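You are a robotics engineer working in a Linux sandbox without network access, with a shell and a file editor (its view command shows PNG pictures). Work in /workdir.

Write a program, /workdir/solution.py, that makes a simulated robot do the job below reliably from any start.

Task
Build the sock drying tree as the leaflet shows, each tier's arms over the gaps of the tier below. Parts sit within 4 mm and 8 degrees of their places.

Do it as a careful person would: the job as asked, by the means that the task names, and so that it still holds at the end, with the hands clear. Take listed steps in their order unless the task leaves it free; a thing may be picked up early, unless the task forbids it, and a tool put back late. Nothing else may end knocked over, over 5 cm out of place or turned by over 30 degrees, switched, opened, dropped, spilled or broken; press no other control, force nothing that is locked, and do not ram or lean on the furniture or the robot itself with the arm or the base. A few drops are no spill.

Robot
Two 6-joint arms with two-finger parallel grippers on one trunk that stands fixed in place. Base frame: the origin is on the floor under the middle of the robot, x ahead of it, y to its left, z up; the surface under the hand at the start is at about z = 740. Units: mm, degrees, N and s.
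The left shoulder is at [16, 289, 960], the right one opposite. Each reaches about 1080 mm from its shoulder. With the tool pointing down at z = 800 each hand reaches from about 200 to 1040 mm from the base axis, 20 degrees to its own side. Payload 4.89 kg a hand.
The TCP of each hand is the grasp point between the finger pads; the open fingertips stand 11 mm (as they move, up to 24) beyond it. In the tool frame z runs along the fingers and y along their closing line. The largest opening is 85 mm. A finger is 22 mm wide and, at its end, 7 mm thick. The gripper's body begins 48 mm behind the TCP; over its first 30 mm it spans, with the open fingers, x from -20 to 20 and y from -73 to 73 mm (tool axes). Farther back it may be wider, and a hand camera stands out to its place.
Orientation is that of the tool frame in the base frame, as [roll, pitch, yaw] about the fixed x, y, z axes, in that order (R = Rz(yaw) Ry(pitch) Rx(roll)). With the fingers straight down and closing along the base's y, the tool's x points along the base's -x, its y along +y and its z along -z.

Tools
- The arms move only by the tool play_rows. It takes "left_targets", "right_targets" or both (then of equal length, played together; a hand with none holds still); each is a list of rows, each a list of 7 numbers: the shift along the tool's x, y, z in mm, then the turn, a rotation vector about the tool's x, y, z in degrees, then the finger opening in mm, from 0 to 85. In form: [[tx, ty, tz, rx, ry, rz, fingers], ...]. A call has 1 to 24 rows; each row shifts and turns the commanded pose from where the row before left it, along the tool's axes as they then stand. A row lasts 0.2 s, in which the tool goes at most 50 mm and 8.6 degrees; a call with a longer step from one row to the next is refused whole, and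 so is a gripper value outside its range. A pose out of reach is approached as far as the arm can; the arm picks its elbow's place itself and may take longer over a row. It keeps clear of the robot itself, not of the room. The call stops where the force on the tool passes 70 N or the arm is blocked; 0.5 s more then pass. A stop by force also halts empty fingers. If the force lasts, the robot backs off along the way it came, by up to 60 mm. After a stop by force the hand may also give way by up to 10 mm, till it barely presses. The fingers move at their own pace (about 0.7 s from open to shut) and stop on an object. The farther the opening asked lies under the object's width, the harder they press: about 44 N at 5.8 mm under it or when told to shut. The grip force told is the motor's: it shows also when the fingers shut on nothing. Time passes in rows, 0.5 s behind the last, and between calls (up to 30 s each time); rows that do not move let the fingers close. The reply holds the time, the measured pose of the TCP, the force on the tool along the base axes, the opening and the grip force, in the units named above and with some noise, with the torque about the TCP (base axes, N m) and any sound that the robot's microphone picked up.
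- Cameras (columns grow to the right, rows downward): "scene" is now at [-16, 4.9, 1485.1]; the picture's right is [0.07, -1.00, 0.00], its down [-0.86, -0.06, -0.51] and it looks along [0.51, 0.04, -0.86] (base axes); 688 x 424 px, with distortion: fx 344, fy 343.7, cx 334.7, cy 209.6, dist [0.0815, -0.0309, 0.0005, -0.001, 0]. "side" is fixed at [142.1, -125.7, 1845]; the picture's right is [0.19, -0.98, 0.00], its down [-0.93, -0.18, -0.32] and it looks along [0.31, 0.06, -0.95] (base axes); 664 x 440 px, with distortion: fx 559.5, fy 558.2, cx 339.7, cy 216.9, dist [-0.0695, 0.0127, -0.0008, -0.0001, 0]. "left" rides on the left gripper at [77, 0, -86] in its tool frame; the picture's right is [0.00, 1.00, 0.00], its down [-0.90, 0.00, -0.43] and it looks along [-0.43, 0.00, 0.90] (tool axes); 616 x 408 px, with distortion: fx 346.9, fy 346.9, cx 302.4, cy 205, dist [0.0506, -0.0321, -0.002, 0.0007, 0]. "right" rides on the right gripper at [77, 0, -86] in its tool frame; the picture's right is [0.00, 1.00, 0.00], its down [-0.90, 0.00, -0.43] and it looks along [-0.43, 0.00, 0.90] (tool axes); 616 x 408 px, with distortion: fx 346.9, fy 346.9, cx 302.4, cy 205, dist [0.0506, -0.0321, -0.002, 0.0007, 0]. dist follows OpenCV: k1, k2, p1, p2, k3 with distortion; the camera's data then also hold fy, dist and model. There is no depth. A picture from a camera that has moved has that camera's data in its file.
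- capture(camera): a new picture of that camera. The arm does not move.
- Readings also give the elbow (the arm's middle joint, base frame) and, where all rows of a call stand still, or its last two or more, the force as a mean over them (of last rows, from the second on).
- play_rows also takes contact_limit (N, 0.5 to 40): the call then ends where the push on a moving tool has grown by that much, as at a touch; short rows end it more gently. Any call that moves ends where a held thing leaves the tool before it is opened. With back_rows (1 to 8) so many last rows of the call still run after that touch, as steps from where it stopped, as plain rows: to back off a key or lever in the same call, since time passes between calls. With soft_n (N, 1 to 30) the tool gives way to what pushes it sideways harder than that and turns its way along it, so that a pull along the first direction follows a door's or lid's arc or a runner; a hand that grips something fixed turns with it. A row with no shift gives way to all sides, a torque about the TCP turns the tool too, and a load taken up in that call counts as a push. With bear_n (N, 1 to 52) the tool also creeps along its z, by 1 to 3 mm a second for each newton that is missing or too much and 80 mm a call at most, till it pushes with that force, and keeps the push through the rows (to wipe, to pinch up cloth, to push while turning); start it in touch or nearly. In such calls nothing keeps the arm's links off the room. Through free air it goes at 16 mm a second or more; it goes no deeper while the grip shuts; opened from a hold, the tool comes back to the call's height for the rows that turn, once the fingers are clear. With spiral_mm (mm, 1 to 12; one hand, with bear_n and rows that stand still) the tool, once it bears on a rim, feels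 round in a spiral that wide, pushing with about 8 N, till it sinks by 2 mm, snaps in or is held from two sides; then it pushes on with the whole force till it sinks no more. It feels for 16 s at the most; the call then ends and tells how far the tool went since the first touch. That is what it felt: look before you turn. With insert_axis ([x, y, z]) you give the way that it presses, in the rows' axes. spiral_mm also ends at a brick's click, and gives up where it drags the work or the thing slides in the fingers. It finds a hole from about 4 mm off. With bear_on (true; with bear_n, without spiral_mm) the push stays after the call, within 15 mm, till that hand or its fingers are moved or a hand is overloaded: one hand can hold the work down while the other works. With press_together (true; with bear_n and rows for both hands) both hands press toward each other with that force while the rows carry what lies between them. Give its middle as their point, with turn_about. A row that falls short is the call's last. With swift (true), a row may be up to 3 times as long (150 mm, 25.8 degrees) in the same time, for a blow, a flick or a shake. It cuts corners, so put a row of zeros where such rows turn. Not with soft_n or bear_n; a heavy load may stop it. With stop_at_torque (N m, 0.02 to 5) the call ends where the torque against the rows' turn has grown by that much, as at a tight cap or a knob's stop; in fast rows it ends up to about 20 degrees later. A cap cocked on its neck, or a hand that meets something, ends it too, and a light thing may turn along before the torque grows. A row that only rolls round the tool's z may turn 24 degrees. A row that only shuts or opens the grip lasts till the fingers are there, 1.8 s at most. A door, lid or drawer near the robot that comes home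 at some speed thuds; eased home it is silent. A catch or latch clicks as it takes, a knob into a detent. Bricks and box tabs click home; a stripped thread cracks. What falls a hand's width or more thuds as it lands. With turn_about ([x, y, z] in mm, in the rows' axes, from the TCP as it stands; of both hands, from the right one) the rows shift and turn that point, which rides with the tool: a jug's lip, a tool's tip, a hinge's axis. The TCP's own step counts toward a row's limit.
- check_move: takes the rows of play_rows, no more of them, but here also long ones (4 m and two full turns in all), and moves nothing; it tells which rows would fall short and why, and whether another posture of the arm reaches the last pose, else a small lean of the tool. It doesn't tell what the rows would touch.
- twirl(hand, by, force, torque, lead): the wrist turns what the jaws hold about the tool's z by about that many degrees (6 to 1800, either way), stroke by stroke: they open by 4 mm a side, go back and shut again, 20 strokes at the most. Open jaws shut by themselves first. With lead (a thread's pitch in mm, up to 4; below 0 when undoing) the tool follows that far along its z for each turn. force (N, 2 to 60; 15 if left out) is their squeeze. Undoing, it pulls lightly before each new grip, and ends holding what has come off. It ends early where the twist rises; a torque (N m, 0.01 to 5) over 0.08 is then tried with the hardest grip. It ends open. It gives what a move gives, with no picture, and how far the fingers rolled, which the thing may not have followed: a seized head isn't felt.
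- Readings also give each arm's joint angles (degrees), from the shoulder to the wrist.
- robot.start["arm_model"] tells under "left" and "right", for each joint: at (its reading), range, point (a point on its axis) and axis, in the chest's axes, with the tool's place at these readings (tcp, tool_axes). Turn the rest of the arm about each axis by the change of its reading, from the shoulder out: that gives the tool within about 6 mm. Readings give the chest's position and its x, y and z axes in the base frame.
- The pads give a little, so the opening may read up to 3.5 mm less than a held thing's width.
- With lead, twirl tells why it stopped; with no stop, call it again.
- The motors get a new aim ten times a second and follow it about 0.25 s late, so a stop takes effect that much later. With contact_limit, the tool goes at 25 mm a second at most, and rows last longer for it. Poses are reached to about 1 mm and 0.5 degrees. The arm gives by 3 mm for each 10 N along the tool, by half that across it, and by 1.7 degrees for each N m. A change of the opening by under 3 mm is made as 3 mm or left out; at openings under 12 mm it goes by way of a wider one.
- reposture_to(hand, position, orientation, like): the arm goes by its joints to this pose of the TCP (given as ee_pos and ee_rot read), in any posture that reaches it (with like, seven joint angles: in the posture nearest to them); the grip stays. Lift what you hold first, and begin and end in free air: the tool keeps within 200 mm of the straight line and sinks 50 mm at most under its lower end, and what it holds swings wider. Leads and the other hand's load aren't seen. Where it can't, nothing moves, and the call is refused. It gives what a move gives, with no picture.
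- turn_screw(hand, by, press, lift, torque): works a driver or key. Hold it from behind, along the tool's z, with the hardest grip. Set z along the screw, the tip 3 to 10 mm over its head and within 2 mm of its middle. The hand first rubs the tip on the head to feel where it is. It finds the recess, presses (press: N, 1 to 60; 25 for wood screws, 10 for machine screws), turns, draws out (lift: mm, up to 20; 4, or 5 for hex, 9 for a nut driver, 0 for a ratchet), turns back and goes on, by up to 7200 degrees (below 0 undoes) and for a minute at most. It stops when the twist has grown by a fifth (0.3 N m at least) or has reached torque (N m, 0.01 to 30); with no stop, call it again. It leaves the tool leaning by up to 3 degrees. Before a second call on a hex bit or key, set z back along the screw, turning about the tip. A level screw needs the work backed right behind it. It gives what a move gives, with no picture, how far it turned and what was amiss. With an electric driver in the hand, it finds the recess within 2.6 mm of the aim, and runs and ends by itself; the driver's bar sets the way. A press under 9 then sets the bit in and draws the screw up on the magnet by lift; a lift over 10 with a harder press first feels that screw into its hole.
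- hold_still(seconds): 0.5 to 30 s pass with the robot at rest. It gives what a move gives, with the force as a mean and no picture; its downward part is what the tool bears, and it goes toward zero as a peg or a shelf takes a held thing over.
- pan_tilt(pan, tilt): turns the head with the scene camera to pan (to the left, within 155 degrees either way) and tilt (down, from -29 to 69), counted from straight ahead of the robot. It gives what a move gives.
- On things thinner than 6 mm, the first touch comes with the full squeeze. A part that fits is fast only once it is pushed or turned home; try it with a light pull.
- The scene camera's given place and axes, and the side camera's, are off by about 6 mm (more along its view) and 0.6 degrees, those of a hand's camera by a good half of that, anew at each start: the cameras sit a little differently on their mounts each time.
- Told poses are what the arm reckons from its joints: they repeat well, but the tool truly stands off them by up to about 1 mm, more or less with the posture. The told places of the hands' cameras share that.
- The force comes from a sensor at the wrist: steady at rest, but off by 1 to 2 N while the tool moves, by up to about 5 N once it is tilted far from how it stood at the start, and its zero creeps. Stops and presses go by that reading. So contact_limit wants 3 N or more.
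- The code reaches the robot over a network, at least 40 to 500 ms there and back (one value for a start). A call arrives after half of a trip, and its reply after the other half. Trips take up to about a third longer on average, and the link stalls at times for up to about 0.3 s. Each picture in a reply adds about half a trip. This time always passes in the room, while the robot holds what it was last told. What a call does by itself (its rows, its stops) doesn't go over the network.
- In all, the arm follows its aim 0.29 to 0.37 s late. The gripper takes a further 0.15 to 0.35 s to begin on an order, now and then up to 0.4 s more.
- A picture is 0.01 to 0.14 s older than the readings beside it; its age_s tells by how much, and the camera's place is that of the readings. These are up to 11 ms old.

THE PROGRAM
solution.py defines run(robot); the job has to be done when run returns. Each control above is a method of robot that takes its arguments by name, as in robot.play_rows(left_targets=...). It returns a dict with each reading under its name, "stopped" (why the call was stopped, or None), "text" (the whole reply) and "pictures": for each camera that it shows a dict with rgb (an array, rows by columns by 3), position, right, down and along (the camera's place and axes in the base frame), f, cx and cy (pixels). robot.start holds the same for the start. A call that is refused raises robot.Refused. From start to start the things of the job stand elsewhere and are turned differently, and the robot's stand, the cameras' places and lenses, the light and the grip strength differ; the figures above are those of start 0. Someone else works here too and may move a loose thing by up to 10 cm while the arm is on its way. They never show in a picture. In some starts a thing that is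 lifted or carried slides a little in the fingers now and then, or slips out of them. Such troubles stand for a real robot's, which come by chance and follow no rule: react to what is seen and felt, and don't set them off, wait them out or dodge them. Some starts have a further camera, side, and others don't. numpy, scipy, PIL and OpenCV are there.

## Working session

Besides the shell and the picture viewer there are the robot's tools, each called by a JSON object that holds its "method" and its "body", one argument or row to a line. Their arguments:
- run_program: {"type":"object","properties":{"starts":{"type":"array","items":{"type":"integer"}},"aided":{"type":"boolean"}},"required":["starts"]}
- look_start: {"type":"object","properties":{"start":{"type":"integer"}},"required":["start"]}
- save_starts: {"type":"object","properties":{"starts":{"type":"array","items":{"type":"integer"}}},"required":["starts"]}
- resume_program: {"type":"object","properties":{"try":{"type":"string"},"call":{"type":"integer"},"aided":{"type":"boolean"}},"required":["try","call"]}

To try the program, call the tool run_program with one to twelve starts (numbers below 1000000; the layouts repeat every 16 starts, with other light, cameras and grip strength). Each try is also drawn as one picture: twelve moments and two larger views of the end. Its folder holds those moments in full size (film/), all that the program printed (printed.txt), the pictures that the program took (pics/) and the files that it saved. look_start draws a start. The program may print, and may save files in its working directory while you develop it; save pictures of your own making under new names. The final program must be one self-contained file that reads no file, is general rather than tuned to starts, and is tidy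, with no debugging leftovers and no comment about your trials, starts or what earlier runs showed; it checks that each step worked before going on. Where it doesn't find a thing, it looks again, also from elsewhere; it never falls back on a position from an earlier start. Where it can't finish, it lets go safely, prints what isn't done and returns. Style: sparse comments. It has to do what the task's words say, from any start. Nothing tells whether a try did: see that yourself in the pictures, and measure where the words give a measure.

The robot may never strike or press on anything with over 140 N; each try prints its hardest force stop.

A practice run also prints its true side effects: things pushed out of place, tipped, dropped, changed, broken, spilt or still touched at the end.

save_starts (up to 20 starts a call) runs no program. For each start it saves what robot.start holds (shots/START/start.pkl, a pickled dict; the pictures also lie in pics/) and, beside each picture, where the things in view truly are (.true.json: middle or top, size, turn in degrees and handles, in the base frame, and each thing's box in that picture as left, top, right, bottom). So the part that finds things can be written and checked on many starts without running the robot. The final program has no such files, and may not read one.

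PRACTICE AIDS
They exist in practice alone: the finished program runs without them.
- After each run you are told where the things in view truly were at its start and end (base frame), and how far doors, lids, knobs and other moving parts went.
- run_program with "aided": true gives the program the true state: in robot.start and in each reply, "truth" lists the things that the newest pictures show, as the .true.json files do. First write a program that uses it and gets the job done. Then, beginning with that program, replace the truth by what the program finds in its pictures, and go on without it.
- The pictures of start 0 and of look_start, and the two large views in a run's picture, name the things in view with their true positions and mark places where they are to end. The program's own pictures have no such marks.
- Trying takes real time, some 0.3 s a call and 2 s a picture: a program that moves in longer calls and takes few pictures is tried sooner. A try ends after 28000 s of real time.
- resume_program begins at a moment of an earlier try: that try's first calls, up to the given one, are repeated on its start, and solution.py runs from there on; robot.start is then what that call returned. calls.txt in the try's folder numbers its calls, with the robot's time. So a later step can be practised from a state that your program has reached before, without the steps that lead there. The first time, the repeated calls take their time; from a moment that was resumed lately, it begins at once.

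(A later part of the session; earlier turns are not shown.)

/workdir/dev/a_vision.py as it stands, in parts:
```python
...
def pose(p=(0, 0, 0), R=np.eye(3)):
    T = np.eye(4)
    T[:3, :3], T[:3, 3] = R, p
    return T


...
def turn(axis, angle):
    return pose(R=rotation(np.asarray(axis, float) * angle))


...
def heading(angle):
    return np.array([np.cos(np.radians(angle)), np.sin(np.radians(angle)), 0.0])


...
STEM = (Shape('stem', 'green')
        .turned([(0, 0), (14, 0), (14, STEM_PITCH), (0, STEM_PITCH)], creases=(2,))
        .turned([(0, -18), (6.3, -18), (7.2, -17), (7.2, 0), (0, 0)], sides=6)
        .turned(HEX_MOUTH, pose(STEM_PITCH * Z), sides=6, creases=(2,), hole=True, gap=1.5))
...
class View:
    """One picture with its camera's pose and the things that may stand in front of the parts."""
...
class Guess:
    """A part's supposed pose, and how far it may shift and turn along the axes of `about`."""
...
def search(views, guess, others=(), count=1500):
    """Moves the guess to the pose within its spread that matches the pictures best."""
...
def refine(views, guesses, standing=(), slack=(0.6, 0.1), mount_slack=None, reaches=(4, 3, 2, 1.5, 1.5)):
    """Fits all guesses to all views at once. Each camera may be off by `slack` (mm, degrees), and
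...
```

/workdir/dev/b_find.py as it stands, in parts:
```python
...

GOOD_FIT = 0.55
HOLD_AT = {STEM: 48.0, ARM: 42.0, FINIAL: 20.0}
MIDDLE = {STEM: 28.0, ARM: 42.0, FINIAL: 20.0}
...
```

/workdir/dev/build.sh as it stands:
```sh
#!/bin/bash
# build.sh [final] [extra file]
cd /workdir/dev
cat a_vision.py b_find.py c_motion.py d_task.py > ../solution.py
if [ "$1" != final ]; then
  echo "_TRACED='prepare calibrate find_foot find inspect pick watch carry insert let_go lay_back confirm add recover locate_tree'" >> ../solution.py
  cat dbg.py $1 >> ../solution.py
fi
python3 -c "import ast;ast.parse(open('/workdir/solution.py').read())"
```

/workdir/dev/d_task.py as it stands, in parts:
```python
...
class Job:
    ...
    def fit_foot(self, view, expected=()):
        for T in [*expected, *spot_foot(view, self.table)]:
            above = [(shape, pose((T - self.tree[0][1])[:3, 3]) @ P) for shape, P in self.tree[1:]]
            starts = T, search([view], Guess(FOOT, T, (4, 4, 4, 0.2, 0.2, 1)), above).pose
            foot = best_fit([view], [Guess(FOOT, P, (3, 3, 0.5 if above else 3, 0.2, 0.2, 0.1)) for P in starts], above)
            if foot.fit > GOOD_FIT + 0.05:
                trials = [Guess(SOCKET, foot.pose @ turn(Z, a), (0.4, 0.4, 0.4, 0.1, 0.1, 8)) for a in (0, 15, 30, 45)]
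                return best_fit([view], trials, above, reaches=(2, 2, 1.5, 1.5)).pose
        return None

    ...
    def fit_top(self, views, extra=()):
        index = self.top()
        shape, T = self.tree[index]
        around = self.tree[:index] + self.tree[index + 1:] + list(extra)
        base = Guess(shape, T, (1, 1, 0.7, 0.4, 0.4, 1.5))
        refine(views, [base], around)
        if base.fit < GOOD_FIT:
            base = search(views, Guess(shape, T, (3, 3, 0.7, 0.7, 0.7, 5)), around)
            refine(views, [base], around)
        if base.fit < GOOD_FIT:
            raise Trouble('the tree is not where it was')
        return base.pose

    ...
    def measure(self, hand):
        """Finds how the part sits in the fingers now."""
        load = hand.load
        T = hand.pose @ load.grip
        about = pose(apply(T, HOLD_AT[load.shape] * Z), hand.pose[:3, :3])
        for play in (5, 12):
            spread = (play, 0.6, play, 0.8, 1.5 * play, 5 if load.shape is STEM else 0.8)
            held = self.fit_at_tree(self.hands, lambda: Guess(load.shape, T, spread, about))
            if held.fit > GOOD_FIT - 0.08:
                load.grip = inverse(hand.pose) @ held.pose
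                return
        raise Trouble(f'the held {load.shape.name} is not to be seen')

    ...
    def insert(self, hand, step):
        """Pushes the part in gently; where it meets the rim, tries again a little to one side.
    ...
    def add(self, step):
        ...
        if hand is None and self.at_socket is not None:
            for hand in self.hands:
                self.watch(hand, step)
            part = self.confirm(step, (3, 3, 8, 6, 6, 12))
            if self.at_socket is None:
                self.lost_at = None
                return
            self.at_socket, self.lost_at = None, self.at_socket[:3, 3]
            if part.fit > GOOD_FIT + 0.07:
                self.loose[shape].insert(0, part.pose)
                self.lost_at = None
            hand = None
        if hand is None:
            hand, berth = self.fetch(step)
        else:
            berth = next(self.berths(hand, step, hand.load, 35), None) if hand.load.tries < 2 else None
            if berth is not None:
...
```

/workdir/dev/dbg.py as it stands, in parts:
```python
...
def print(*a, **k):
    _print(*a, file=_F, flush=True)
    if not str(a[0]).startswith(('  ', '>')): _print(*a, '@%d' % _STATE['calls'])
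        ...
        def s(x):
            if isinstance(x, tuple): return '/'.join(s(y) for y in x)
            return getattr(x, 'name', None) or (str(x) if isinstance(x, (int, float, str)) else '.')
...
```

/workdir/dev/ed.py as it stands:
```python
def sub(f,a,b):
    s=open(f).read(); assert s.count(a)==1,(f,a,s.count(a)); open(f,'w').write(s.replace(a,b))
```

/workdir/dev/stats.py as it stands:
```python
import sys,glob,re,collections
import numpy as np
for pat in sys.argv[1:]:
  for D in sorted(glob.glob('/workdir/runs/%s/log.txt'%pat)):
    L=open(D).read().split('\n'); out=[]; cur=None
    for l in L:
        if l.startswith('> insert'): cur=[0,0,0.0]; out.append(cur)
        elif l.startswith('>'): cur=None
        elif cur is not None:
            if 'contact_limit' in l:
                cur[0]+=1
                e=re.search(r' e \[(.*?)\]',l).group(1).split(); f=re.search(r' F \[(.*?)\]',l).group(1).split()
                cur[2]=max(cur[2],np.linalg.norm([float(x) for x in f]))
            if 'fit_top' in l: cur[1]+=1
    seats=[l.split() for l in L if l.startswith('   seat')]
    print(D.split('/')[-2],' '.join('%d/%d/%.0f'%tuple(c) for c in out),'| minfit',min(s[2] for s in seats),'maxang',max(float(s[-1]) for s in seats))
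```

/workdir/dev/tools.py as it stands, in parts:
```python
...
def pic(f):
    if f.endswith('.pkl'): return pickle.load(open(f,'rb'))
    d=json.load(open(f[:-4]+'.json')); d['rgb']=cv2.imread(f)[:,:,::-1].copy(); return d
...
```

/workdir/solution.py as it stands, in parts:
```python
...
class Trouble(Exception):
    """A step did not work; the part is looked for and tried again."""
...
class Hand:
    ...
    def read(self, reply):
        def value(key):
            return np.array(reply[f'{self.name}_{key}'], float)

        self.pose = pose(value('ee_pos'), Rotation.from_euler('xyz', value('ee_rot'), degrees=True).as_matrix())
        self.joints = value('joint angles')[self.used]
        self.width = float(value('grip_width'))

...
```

{"method": "run_program", "body": {
  "starts": [1059,1051,1000,70]
}}

```text
start 1059: the program ran to its end; ended at 851 s after 360 calls; force stops 0; side effects: none; picture: runs/036_start1059/film.png
truly, at the start (base frame, mm): drying tree foot middle [439.0, 4.0, 758.0], turned -13.0 degrees; tree stem middle [532.0, 284.0, 784.0], turned -80.0 degrees; wooden arm middle [333.0, -248.0, 762.0], turned -180.0 degrees; wooden arm middle [367.0, -248.0, 762.0], turned 0.0 degrees; wooden arm middle [399.0, -248.0, 762.0], turned 0.0 degrees; tree stem middle [447.0, 381.0, 784.0], turned -40.0 degrees; wooden arm middle [431.0, -248.0, 762.0], turned 0.0 degrees; wooden arm middle [463.0, -248.0, 762.0], turned 0.0 degrees; wooden arm middle [493.0, -248.0, 762.0], turned -180.0 degrees; tree stem middle [348.0, 284.0, 784.0], turned -110.0 degrees; wooden arm middle [527.0, -248.0, 762.0], turned 0.0 degrees; wooden arm middle [559.0, -248.0, 762.0], turned 0.0 degrees; wooden arm middle [589.0,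 -248.0, 762.0], turned -180.0 degrees; wooden finial middle [335.0, 401.0, 767.0], turned -90.0 degrees; grey dowel tray middle [462.0, -250.0, 751.0], turned -90.0 degrees; drying tree leaflet middle [826.0, -17.0, 873.0], turned -90.0 degrees
truly, at the end (base frame, mm): drying tree foot middle [439.0, 4.0, 758.0], turned -13.0 degrees; tree stem middle [441.0, -3.0, 917.0], turned -73.0 degrees; wooden arm middle [459.0, -60.0, 955.0], turned 154.0 degrees; wooden arm middle [373.0, 20.0, 955.0], turned -29.0 degrees; wooden arm middle [485.0, 54.0, 955.0], turned -149.0 degrees; tree stem middle [447.0, 2.0, 857.0], turned -13.0 degrees; wooden arm middle [505.0, -11.0, 895.0], turned 151.0 degrees; wooden arm middle [393.0, -46.0, 895.0], turned 31.0 degrees; wooden arm middle [419.0, 69.0, 895.0], turned -89.0 degrees; tree stem middle [442.0, -4.0, 797.0], turned -72.0 degrees; wooden arm middle [460.0, -60.0, 835.0], turned 91.0 degrees; wooden arm middle [373.0, 19.0, 835.0], turned -29.0 degrees; wooden arm middle [485.0, 55.0, 835.0], turned -116.0 degrees; wooden finial middle [439.0, 5.0, 966.0], turned -94.0 degrees; grey stem tray middle [440.0, 337.0, 751.0], turned -90.0 degrees; grey dowel tray middle [466.0, -250.0, 751.0], turned -90.0 degrees
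The tree is built. @356
END t=850 calls=360 cpu=215 @360

start 1051: the program ran to its end; ended at 860 s after 347 calls; force stops 0; side effects: none; picture: runs/036_start1051/film.png
truly, at the start (base frame, mm): drying tree foot middle [615.0, -61.0, 758.0], turned 80.0 degrees; tree stem middle [659.0, 197.0, 784.0], turned -83.0 degrees; wooden arm middle [439.0, -330.0, 762.0], turned 178.0 degrees; wooden arm middle [472.0, -331.0, 762.0], turned -2.0 degrees; wooden arm middle [504.0, -332.0, 762.0], turned -2.0 degrees; tree stem middle [580.0, 299.0, 784.0], turned -43.0 degrees; wooden arm middle [536.0, -333.0, 762.0], turned -2.0 degrees; wooden arm middle [568.0, -334.0, 762.0], turned -2.0 degrees; wooden arm middle [599.0, -335.0, 762.0], turned 178.0 degrees; tree stem middle [475.0, 208.0, 784.0], turned -113.0 degrees; wooden arm middle [632.0, -336.0, 762.0], turned -2.0 degrees; wooden arm middle [664.0, -337.0, 762.0], turned -2.0 degrees; wooden arm middle [695.0, -338.0, 762.0], turned 178.0 degrees; wooden finial middle [470.0, 326.0, 767.0], turned -93.0 degrees; grey dowel tray middle [568.0, -336.0, 751.0], turned -92.0 degrees; grey stem tray middle [571.0, 255.0, 751.0], turned -93.0 degrees
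truly, at the end (base frame, mm): drying tree foot middle [615.0, -61.0, 758.0], turned 80.0 degrees; tree stem middle [622.0, -66.0, 917.0], turned -41.0 degrees; wooden arm middle [667.0, -105.0, 955.0], turned 156.0 degrees; wooden arm middle [551.0, -83.0, 955.0], turned 3.0 degrees; wooden arm middle [628.0, 6.0, 955.0], turned -117.0 degrees; tree stem middle [614.0, -69.0, 857.0], turned -101.0 degrees; wooden arm middle [603.0, -127.0, 895.0], turned 63.0 degrees; wooden arm middle [564.0, -17.0, 895.0], turned -57.0 degrees; wooden arm middle [679.0, -38.0, 895.0], turned -144.0 degrees; tree stem middle [622.0, -66.0, 797.0], turned -40.0 degrees; wooden arm middle [668.0, -104.0, 835.0], turned 124.0 degrees; wooden arm middle [552.0, -84.0, 835.0], turned 4.0 degrees; wooden arm middle [627.0, 6.0, 835.0], turned -83.0 degrees; wooden finial middle [615.0, -60.0, 966.0], turned -95.0 degrees; grey dowel tray middle [566.0, -336.0, 751.0], turned -92.0 degrees; grey stem tray middle [571.0, 255.0, 751.0], turned -93.0 degrees
The tree is built. @342
END t=859 calls=347 cpu=178 @347

start 1000: the program ran to its end; ended at 770 s after 361 calls; force stops 0; side effects: none; picture: runs/036_start1000/film.png
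truly, at the start (base frame, mm): drying tree foot middle [385.0, 19.0, 758.0], turned -21.0 degrees; tree stem middle [496.0, 240.0, 784.0], turned -88.0 degrees; wooden arm middle [289.0, -272.0, 762.0], turned -180.0 degrees; wooden arm middle [322.0, -272.0, 762.0], turned 0.0 degrees; wooden arm middle [354.0, -272.0, 762.0], turned 0.0 degrees; tree stem middle [425.0, 349.0, 784.0], turned -48.0 degrees; wooden arm middle [386.0, -272.0, 762.0], turned 0.0 degrees; wooden arm middle [418.0, -272.0, 762.0], turned 0.0 degrees; wooden arm middle [449.0, -271.0, 762.0], turned -180.0 degrees; tree stem middle [314.0, 266.0, 784.0], turned -118.0 degrees; wooden arm middle [482.0, -271.0, 762.0], turned 0.0 degrees; wooden arm middle [514.0, -271.0, 762.0], turned 0.0 degrees; wooden arm middle [545.0, -271.0, 762.0], turned -180.0 degrees; wooden finial middle [317.0, 384.0, 767.0], turned -98.0 degrees; grey dowel tray middle [418.0, -274.0, 751.0], turned -90.0 degrees; drying tree leaflet middle [771.0, 11.0, 873.0], turned -78.0 degrees
truly, at the end (base frame, mm): drying tree foot middle [385.0, 19.0, 758.0], turned -21.0 degrees; tree stem middle [386.0, 11.0, 917.0], turned -80.0 degrees; wooden arm middle [397.0, -47.0, 955.0], turned 164.0 degrees; wooden arm middle [322.0, 43.0, 955.0], turned -24.0 degrees; wooden arm middle [437.0, 63.0, 955.0], turned -157.0 degrees; tree stem middle [393.0, 16.0, 857.0], turned -21.0 degrees; wooden arm middle [448.0, -5.0, 895.0], turned 143.0 degrees; wooden arm middle [332.0, -23.0, 895.0], turned 23.0 degrees; wooden arm middle [374.0, 86.0, 895.0], turned -65.0 degrees; tree stem middle [386.0, 11.0, 797.0], turned -81.0 degrees; wooden arm middle [396.0, -48.0, 835.0], turned 83.0 degrees; wooden arm middle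 [321.0, 43.0, 835.0], turned -37.0 degrees; wooden arm middle [437.0, 62.0, 835.0], turned -124.0 degrees; wooden finial middle [385.0, 19.0, 966.0], turned -100.0 degrees; grey stem tray middle [413.0, 305.0, 751.0], turned -98.0 degrees; grey dowel tray middle [424.0, -273.0, 751.0], turned -90.0 degrees
The tree is built. @356
END t=770 calls=361 cpu=191 @361

start 70: the program ran to its end; ended at 930 s after 373 calls; force stops 0; side effects: none; picture: runs/036_start70/film.png
truly, at the start (base frame, mm): drying tree foot middle [447.0, 66.0, 758.0], turned 109.0 degrees; tree stem middle [528.0, 363.0, 784.0], turned -78.0 degrees; wooden arm middle [337.0, -256.0, 762.0], turned -176.0 degrees; wooden arm middle [370.0, -253.0, 762.0], turned 4.0 degrees; wooden arm middle [402.0, -251.0, 762.0], turned 4.0 degrees; tree stem middle [439.0, 457.0, 784.0], turned -38.0 degrees; wooden arm middle [434.0, -248.0, 762.0], turned 4.0 degrees; wooden arm middle [466.0, -246.0, 762.0], turned 4.0 degrees; wooden arm middle [497.0, -244.0, 762.0], turned -176.0 degrees; tree stem middle [344.0, 356.0, 784.0], turned -108.0 degrees; wooden arm middle [530.0, -241.0, 762.0], turned 4.0 degrees; wooden arm middle [561.0, -239.0, 762.0], turned 4.0 degrees; wooden arm middle [592.0, -236.0, 762.0], turned -176.0 degrees; wooden finial middle [327.0, 474.0, 767.0], turned -88.0 degrees; drying tree leaflet middle [822.0, 55.0, 873.0], turned -90.0 degrees; grey dowel tray middle [465.0, -248.0, 751.0], turned -86.0 degrees
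truly, at the end (base frame, mm): drying tree foot middle [447.0, 66.0, 758.0], turned 109.0 degrees; tree stem middle [454.0, 64.0, 917.0], turned -11.0 degrees; wooden arm middle [513.0, 53.0, 955.0], turned -175.0 degrees; wooden arm middle [402.0, 15.0, 955.0], turned 78.0 degrees; wooden arm middle [424.0, 130.0, 955.0], turned -55.0 degrees; tree stem middle [449.0, 58.0, 857.0], turned -71.0 degrees; wooden arm middle [468.0, 1.0, 895.0], turned 125.0 degrees; wooden arm middle [380.0, 79.0, 895.0], turned 5.0 degrees; wooden arm middle [491.0, 117.0, 895.0], turned -115.0 degrees; tree stem middle [441.0, 59.0, 797.0], turned -131.0 degrees; wooden arm middle [402.0, 15.0, 835.0], turned 81.0 degrees; wooden arm middle [425.0, 130.0, 835.0], turned -65.0 degrees; wooden arm middle [513.0, 52.0, 835.0], turned -175.0 degrees; wooden finial middle [447.0, 66.0, 966.0], turned -138.0 degrees; grey dowel tray middle [462.0, -248.0, 751.0], turned -85.0 degrees; grey stem tray middle [434.0, 412.0, 751.0], turned -88.0 degrees
The tree is built. @369
END t=930 calls=373 cpu=209 @373
```

```bash
cd /workdir/dev; for s in 1059 1051 1000 70; do f=../runs/036_start$s/log.txt; echo "$s fit_top: $(grep 'fit_top' $f | awk '{print substr($4,1,4)}' | sort -n | head -6 | tr '\n' ' ') seat: $(grep '   seat' $f | awk '{print $3}' | sort -n | head -3 | tr '\n' ' ')"; done; python3 stats.py '036_*' | tail -4; cat > t20.py <<'E'
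from tools import *
# fit of the top stem at wrong places (as if the tree had been moved)
rng=np.random.default_rng(0); out=[]
for D,c,names in [('035_start70',(446.6,66),('232_left','236_left','219_left','209_left')),('033_start56',(385.3,19.3),('214_left','238_left','259_left','219_left'))]:
  for n in names:
    v=View(pic('/workdir/runs/%s/pics/%s.png'%(D,n)))
    for _ in range(8):
        d=rng.uniform(25,100)*heading(rng.uniform(0,360))
        g=search([v],Guess(STEM,pose(np.r_[c,836]+d)@turn(Z,49 if '70' in D else -22),(3,3,.7,.7,.7,5))); refine([v],[g]); out.append(round(float(g.fit),2))
print(sorted(out)[::-1][:12],np.median(out))
E
python3 t20.py
```

```text
1059 fit_top: 0.59 0.62 0.63 0.63 0.63 0.64  seat: 0.73 0.76 0.77 
1051 fit_top: 0.62 0.68 0.70 0.70 0.71 0.71  seat: 0.72 0.75 0.76 
1000 fit_top: 0.60 0.62 0.63 0.66 0.66 0.67  seat: 0.73 0.75 0.76 
70 fit_top: 0.59 0.61 0.62 0.63 0.64 0.64  seat: 0.72 0.74 0.76 
036_start1000 1/1/3 1/1/4 1/1/4 1/1/1 1/1/1 1/1/4 1/1/3 1/1/4 1/1/2 2/2/4 1/1/5 1/1/3 1/1/0 | minfit 0.73 maxang 3.8
036_start1051 1/1/2 1/1/1 1/1/2 1/1/5 1/1/2 1/1/4 1/1/5 1/1/4 1/1/1 1/1/3 1/1/1 1/1/4 1/1/3 | minfit 0.72 maxang 3.6
036_start1059 1/1/1 1/1/4 1/1/3 1/1/1 1/1/2 1/1/4 1/1/2 1/1/3 1/1/1 2/2/4 2/2/4 1/1/3 1/1/4 | minfit 0.73 maxang 3.7
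036_start70 1/1/0 1/1/4 1/1/4 1/1/2 1/1/2 1/1/2 1/1/2 1/1/3 1/1/1 2/2/2 1/1/1 3/3/1 0/1/0 | minfit 0.72 maxang 2.9
[0.57, 0.34, 0.32, 0.31, 0.29, 0.29, 0.28, 0.28, 0.27, 0.26, 0.26, 0.26] 0.215
```

```bash
cd /workdir/dev; awk '/^> add finial/{p=1} p' ../runs/036_start70/log.txt | cut -c1-175 | tail -32; cat stats.py
```

```text
   fit#512 fit finial 0.62/0 [322.3, 468.4, 759.5] d[1.0, 0.6, 0.0, 0.1, -0.2, 0.2] 
   play l 2  [331.3 476.5 843.6] e [ 0.5 -1.4 -0.8] 0.2 F [ 0.7 -0.8 -2.5] w 44.0 
   play l 2  [330.7 478.9 845.1] e [-0.1  1.   0.7] 0.5 F [ 0.4 -0.9 -2.7] w 44.0 
   play l 19 {'contact_limit': 8} [331.1 478.3 784.6] e [0.2 0.5 0.2] 0.5 F [ 0.3 -0.9 -2.4] w 44.0 
   play l 3  [331.2 478.3 784.9] e [0.3 0.5 0.5] 0.3 F [ 0.7 -0.9 -1.3] w 29.1 
   play l 9  [330.6 478.2 854.6] e [-0.3  0.4  0.2] 0.3 F [ 0.2 -0.7 -3. ] w 29.1 
> carry left finial/. . t=889 call=353 cpu=201
   fit#513 fit_top stem 0.72/0 [445.7, 66.9, 897.4] d[-0.3, -0.7, -0.1, -0.1, 0.1, 0.1] 
   play l 31  [ 447.2   67.8 1014.6] e [0.7 0.5 0.3] 0.4 F [0.2 0.1 0. ] w 29.1 
> insert left finial/. t=898 call=357 cpu=202
   fit#514 fit_top stem 0.73/0 [445.8, 66.6, 897.6] d[-0.3, -1.0, 0.0, -0.0, 0.2, 0.2] 
   fit#515 fit_at_tree finial 0.37/0 [447.1, 68.0, 987.2] d[1.7, 0.1, -1.2, 0.0, -5.4, -0.0] | stem 0.72/0 [445.7, 66.2, 897.7] d[-0.1, -0.4, 0.1, -0.0, 0.0, -0.0] 
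   fit#516 fit_at_tree finial 0.74/0 [453.5, 67.8, 989.0] d[2.5, 0.1, -0.8, -0.1, -27.4, -0.0] | stem 0.72/0 [445.6, 66.2, 897.8] d[-0.1, -0.3, 0.2, -0.0, 0.0, 0.0] 
> carry left finial/. . t=898 call=359 cpu=204
   fit#517 fit_top stem 0.75/0 [445.4, 65.6, 897.8] d[-0.2, -0.7, 0.0, -0.2, -0.1, 0.2] 
   play l 9  [ 452.7   66.6 1011.9] e [0.4 0.8 0.5] 0.1 F [ 0.9 -1.5 -1.9] w 29.1 
   fit#518 fit_top stem 0.72/0 [445.8, 66.1, 897.9] d[0.2, -0.2, 0.2, -0.1, -0.1, -0.0] 
   fit#519 fit_at_tree finial 0.74/0 [446.0, 67.0, 986.5] d[0.6, -0.0, 0.1, -0.5, -0.2, -0.2] | stem 0.72/0 [445.9, 66.1, 898.1] d[0.1, -0.0, 0.2, -0.1, -0.0, 0.0] 
   fit#520 fit_at_tree finial 0.74/0 [446.0, 67.0, 986.4] d[0.5, -0.0, 0.1, -0.4, -0.1, -0.2] | stem 0.71/0 [445.9, 66.0, 898.0] d[0.1, -0.0, 0.1, -0.1, -0.0, -0.0] 
   play l 15 {'contact_limit': 6} [453.7  66.  983.9] e [0.9 0.1 1.1] 0.5 F [ 0.6 -1.3 -1.4] w 29.1 
> let_go left 46.0 t=913 call=365 cpu=207
   play l 3  [453.7  66.  983.9] e [0.9 0.1 1.1] 0.5 F [ 0.6 -1.5 -1.6] w 45.6 
   play l 7  [ 453.5   67.2 1059.1] e [-0.2  0.4  0.2] 0.0 F [ 0.5 -1.7 -2.2] w 45.6 
> confirm finial/. 0.5/0.5/4/1.5/1.5/2 t=918 call=367 cpu=207
   fit#521 fit_top stem 0.68/0 [445.7, 66.1, 898.0] d[-0.2, 0.0, -0.1, 0.0, 0.2, -0.1] 
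   fit#522 fit_at_tree finial 0.88/0 [446.0, 66.1, 957.9] d[-0.0, 0.0, -0.1, -0.2, 0.7, 0.2] | stem 0.68/0 [445.7, 66.1, 897.9] d[-0.0, -0.0, -0.1, 0.1, 0.2, -0.1] 
   fit#523 fit_at_tree finial 0.87/0 [446.0, 66.1, 957.9] d[-0.0, 0.0, -0.1, -0.2, 0.7, 0.2] | stem 0.68/0 [445.7, 66.1, 897.9] d[-0.1, 0.0, -0.1, 0.1, 0.2, -0.0] 
   seat finial 0.88 [ 0.   0.  -0.2] 1.0
The tree is built.
   play l 11  [ 471.1  320.  1030. ] e [ 1.1  0.  -0.8] 0.4 F [-0.1 -0.1  0. ] w 45.6 
   play r 17  [ 469.8 -319.7 1031.3] e [-0.2  0.3  0.5] 0.4 F [ 0.5  0.1 -0.4] w 85.1 
END t=930 calls=373 cpu=209
import sys,glob,re,collections
import numpy as np
for pat in sys.argv[1:]:
  for D in sorted(glob.glob('/workdir/runs/%s/log.txt'%pat)):
    L=open(D).read().split('\n'); out=[]; cur=None
    for l in L:
        if l.startswith('> insert'): cur=[0,0,0.0]; out.append(cur)
        elif l.startswith('>'): cur=None
        elif cur is not None:
            if 'contact_limit' in l:
                cur[0]+=1
                e=re.search(r' e \[(.*?)\]',l).group(1).split(); f=re.search(r' F \[(.*?)\]',l).group(1).split()
                cur[2]=max(cur[2],np.linalg.norm([float(x) for x in f]))
            if 'fit_top' in l: cur[1]+=1
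    seats=[l.split() for l in L if l.startswith('   seat')]
    print(D.split('/')[-2],' '.join('%d/%d/%.0f'%tuple(c) for c in out),'| minfit',min(s[2] for s in seats),'maxang',max(float(s[-1]) for s in seats))
```

```bash
cd /workdir/dev; for f in a_vision b_find c_motion d_task; do cp $f.py $f.v8; done; cat > /tmp/e.py <<'E'
import sys; sys.path.insert(0, '.')
from ed import sub
sub('b_find.py', "GOOD_FIT = 0.55\n", "FAIR_FIT, GOOD_FIT, SURE_FIT = 0.47, 0.55, 0.6\n")
sub('d_task.py', '''        if base.fit < GOOD_FIT:
            raise Trouble('the tree is not where it was')''', '''        if base.fit < FAIR_FIT:
            raise Trouble('the tree is not where it was')''')
for f in ('b_find.py', 'd_task.py'):
    s = open(f).read()
    s = s.replace('GOOD_FIT + 0.05', 'SURE_FIT').replace('GOOD_FIT + 0.07', 'SURE_FIT').replace('GOOD_FIT - 0.08', 'FAIR_FIT')
    open(f, 'w').write(s)
E
python3 /tmp/e.py; ./build.sh final; diff final_035.py ../solution.py; cp ../solution.py final_037.py; grep -n "#" ../solution.py; grep -n -i "start\b\|trial\|run \|debug" ../solution.py | grep '"""\|#'
```

```text
568c568
< GOOD_FIT = 0.55
---
> FAIR_FIT, GOOD_FIT, SURE_FIT = 0.47, 0.55, 0.6
693c693
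<             if guess.fit > GOOD_FIT + 0.05 and whole and not known:
---
>             if guess.fit > SURE_FIT and whole and not known:
1027c1027
<             if foot.fit > GOOD_FIT + 0.05:
---
>             if foot.fit > SURE_FIT:
1104c1104
<         if base.fit < GOOD_FIT:
---
>         if base.fit < FAIR_FIT:
1386c1386
<             if held.fit > GOOD_FIT - 0.08:
---
>             if held.fit > FAIR_FIT:
1491c1491
<             if part.fit > GOOD_FIT + 0.07:
---
>             if part.fit > SURE_FIT:
18:# ---------------------------------------------------------------- geometry
82:# ---------------------------------------------------------------- shapes
195:# A part's origin is the point that meets the mouth of its socket; z points out of the socket.
196:# The foot's origin is the mouth of its hub. x is normal to a flat of the hexagon.
230:# ---------------------------------------------------------------- pictures
435:# ---------------------------------------------------------------- spotting parts
566:# ---------------------------------------------------------------- loose parts
707:# ---------------------------------------------------------------- hands
892:# ---------------------------------------------------------------- the job
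942:    # ------------------------------------------------------------ moving about
1009:    # ------------------------------------------------------------ finding the foot and the tree
1122:    # ------------------------------------------------------------ finding loose parts
1176:    # ------------------------------------------------------------ picking up
1311:    # ------------------------------------------------------------ fitting
1461:    # ------------------------------------------------------------ steps
```

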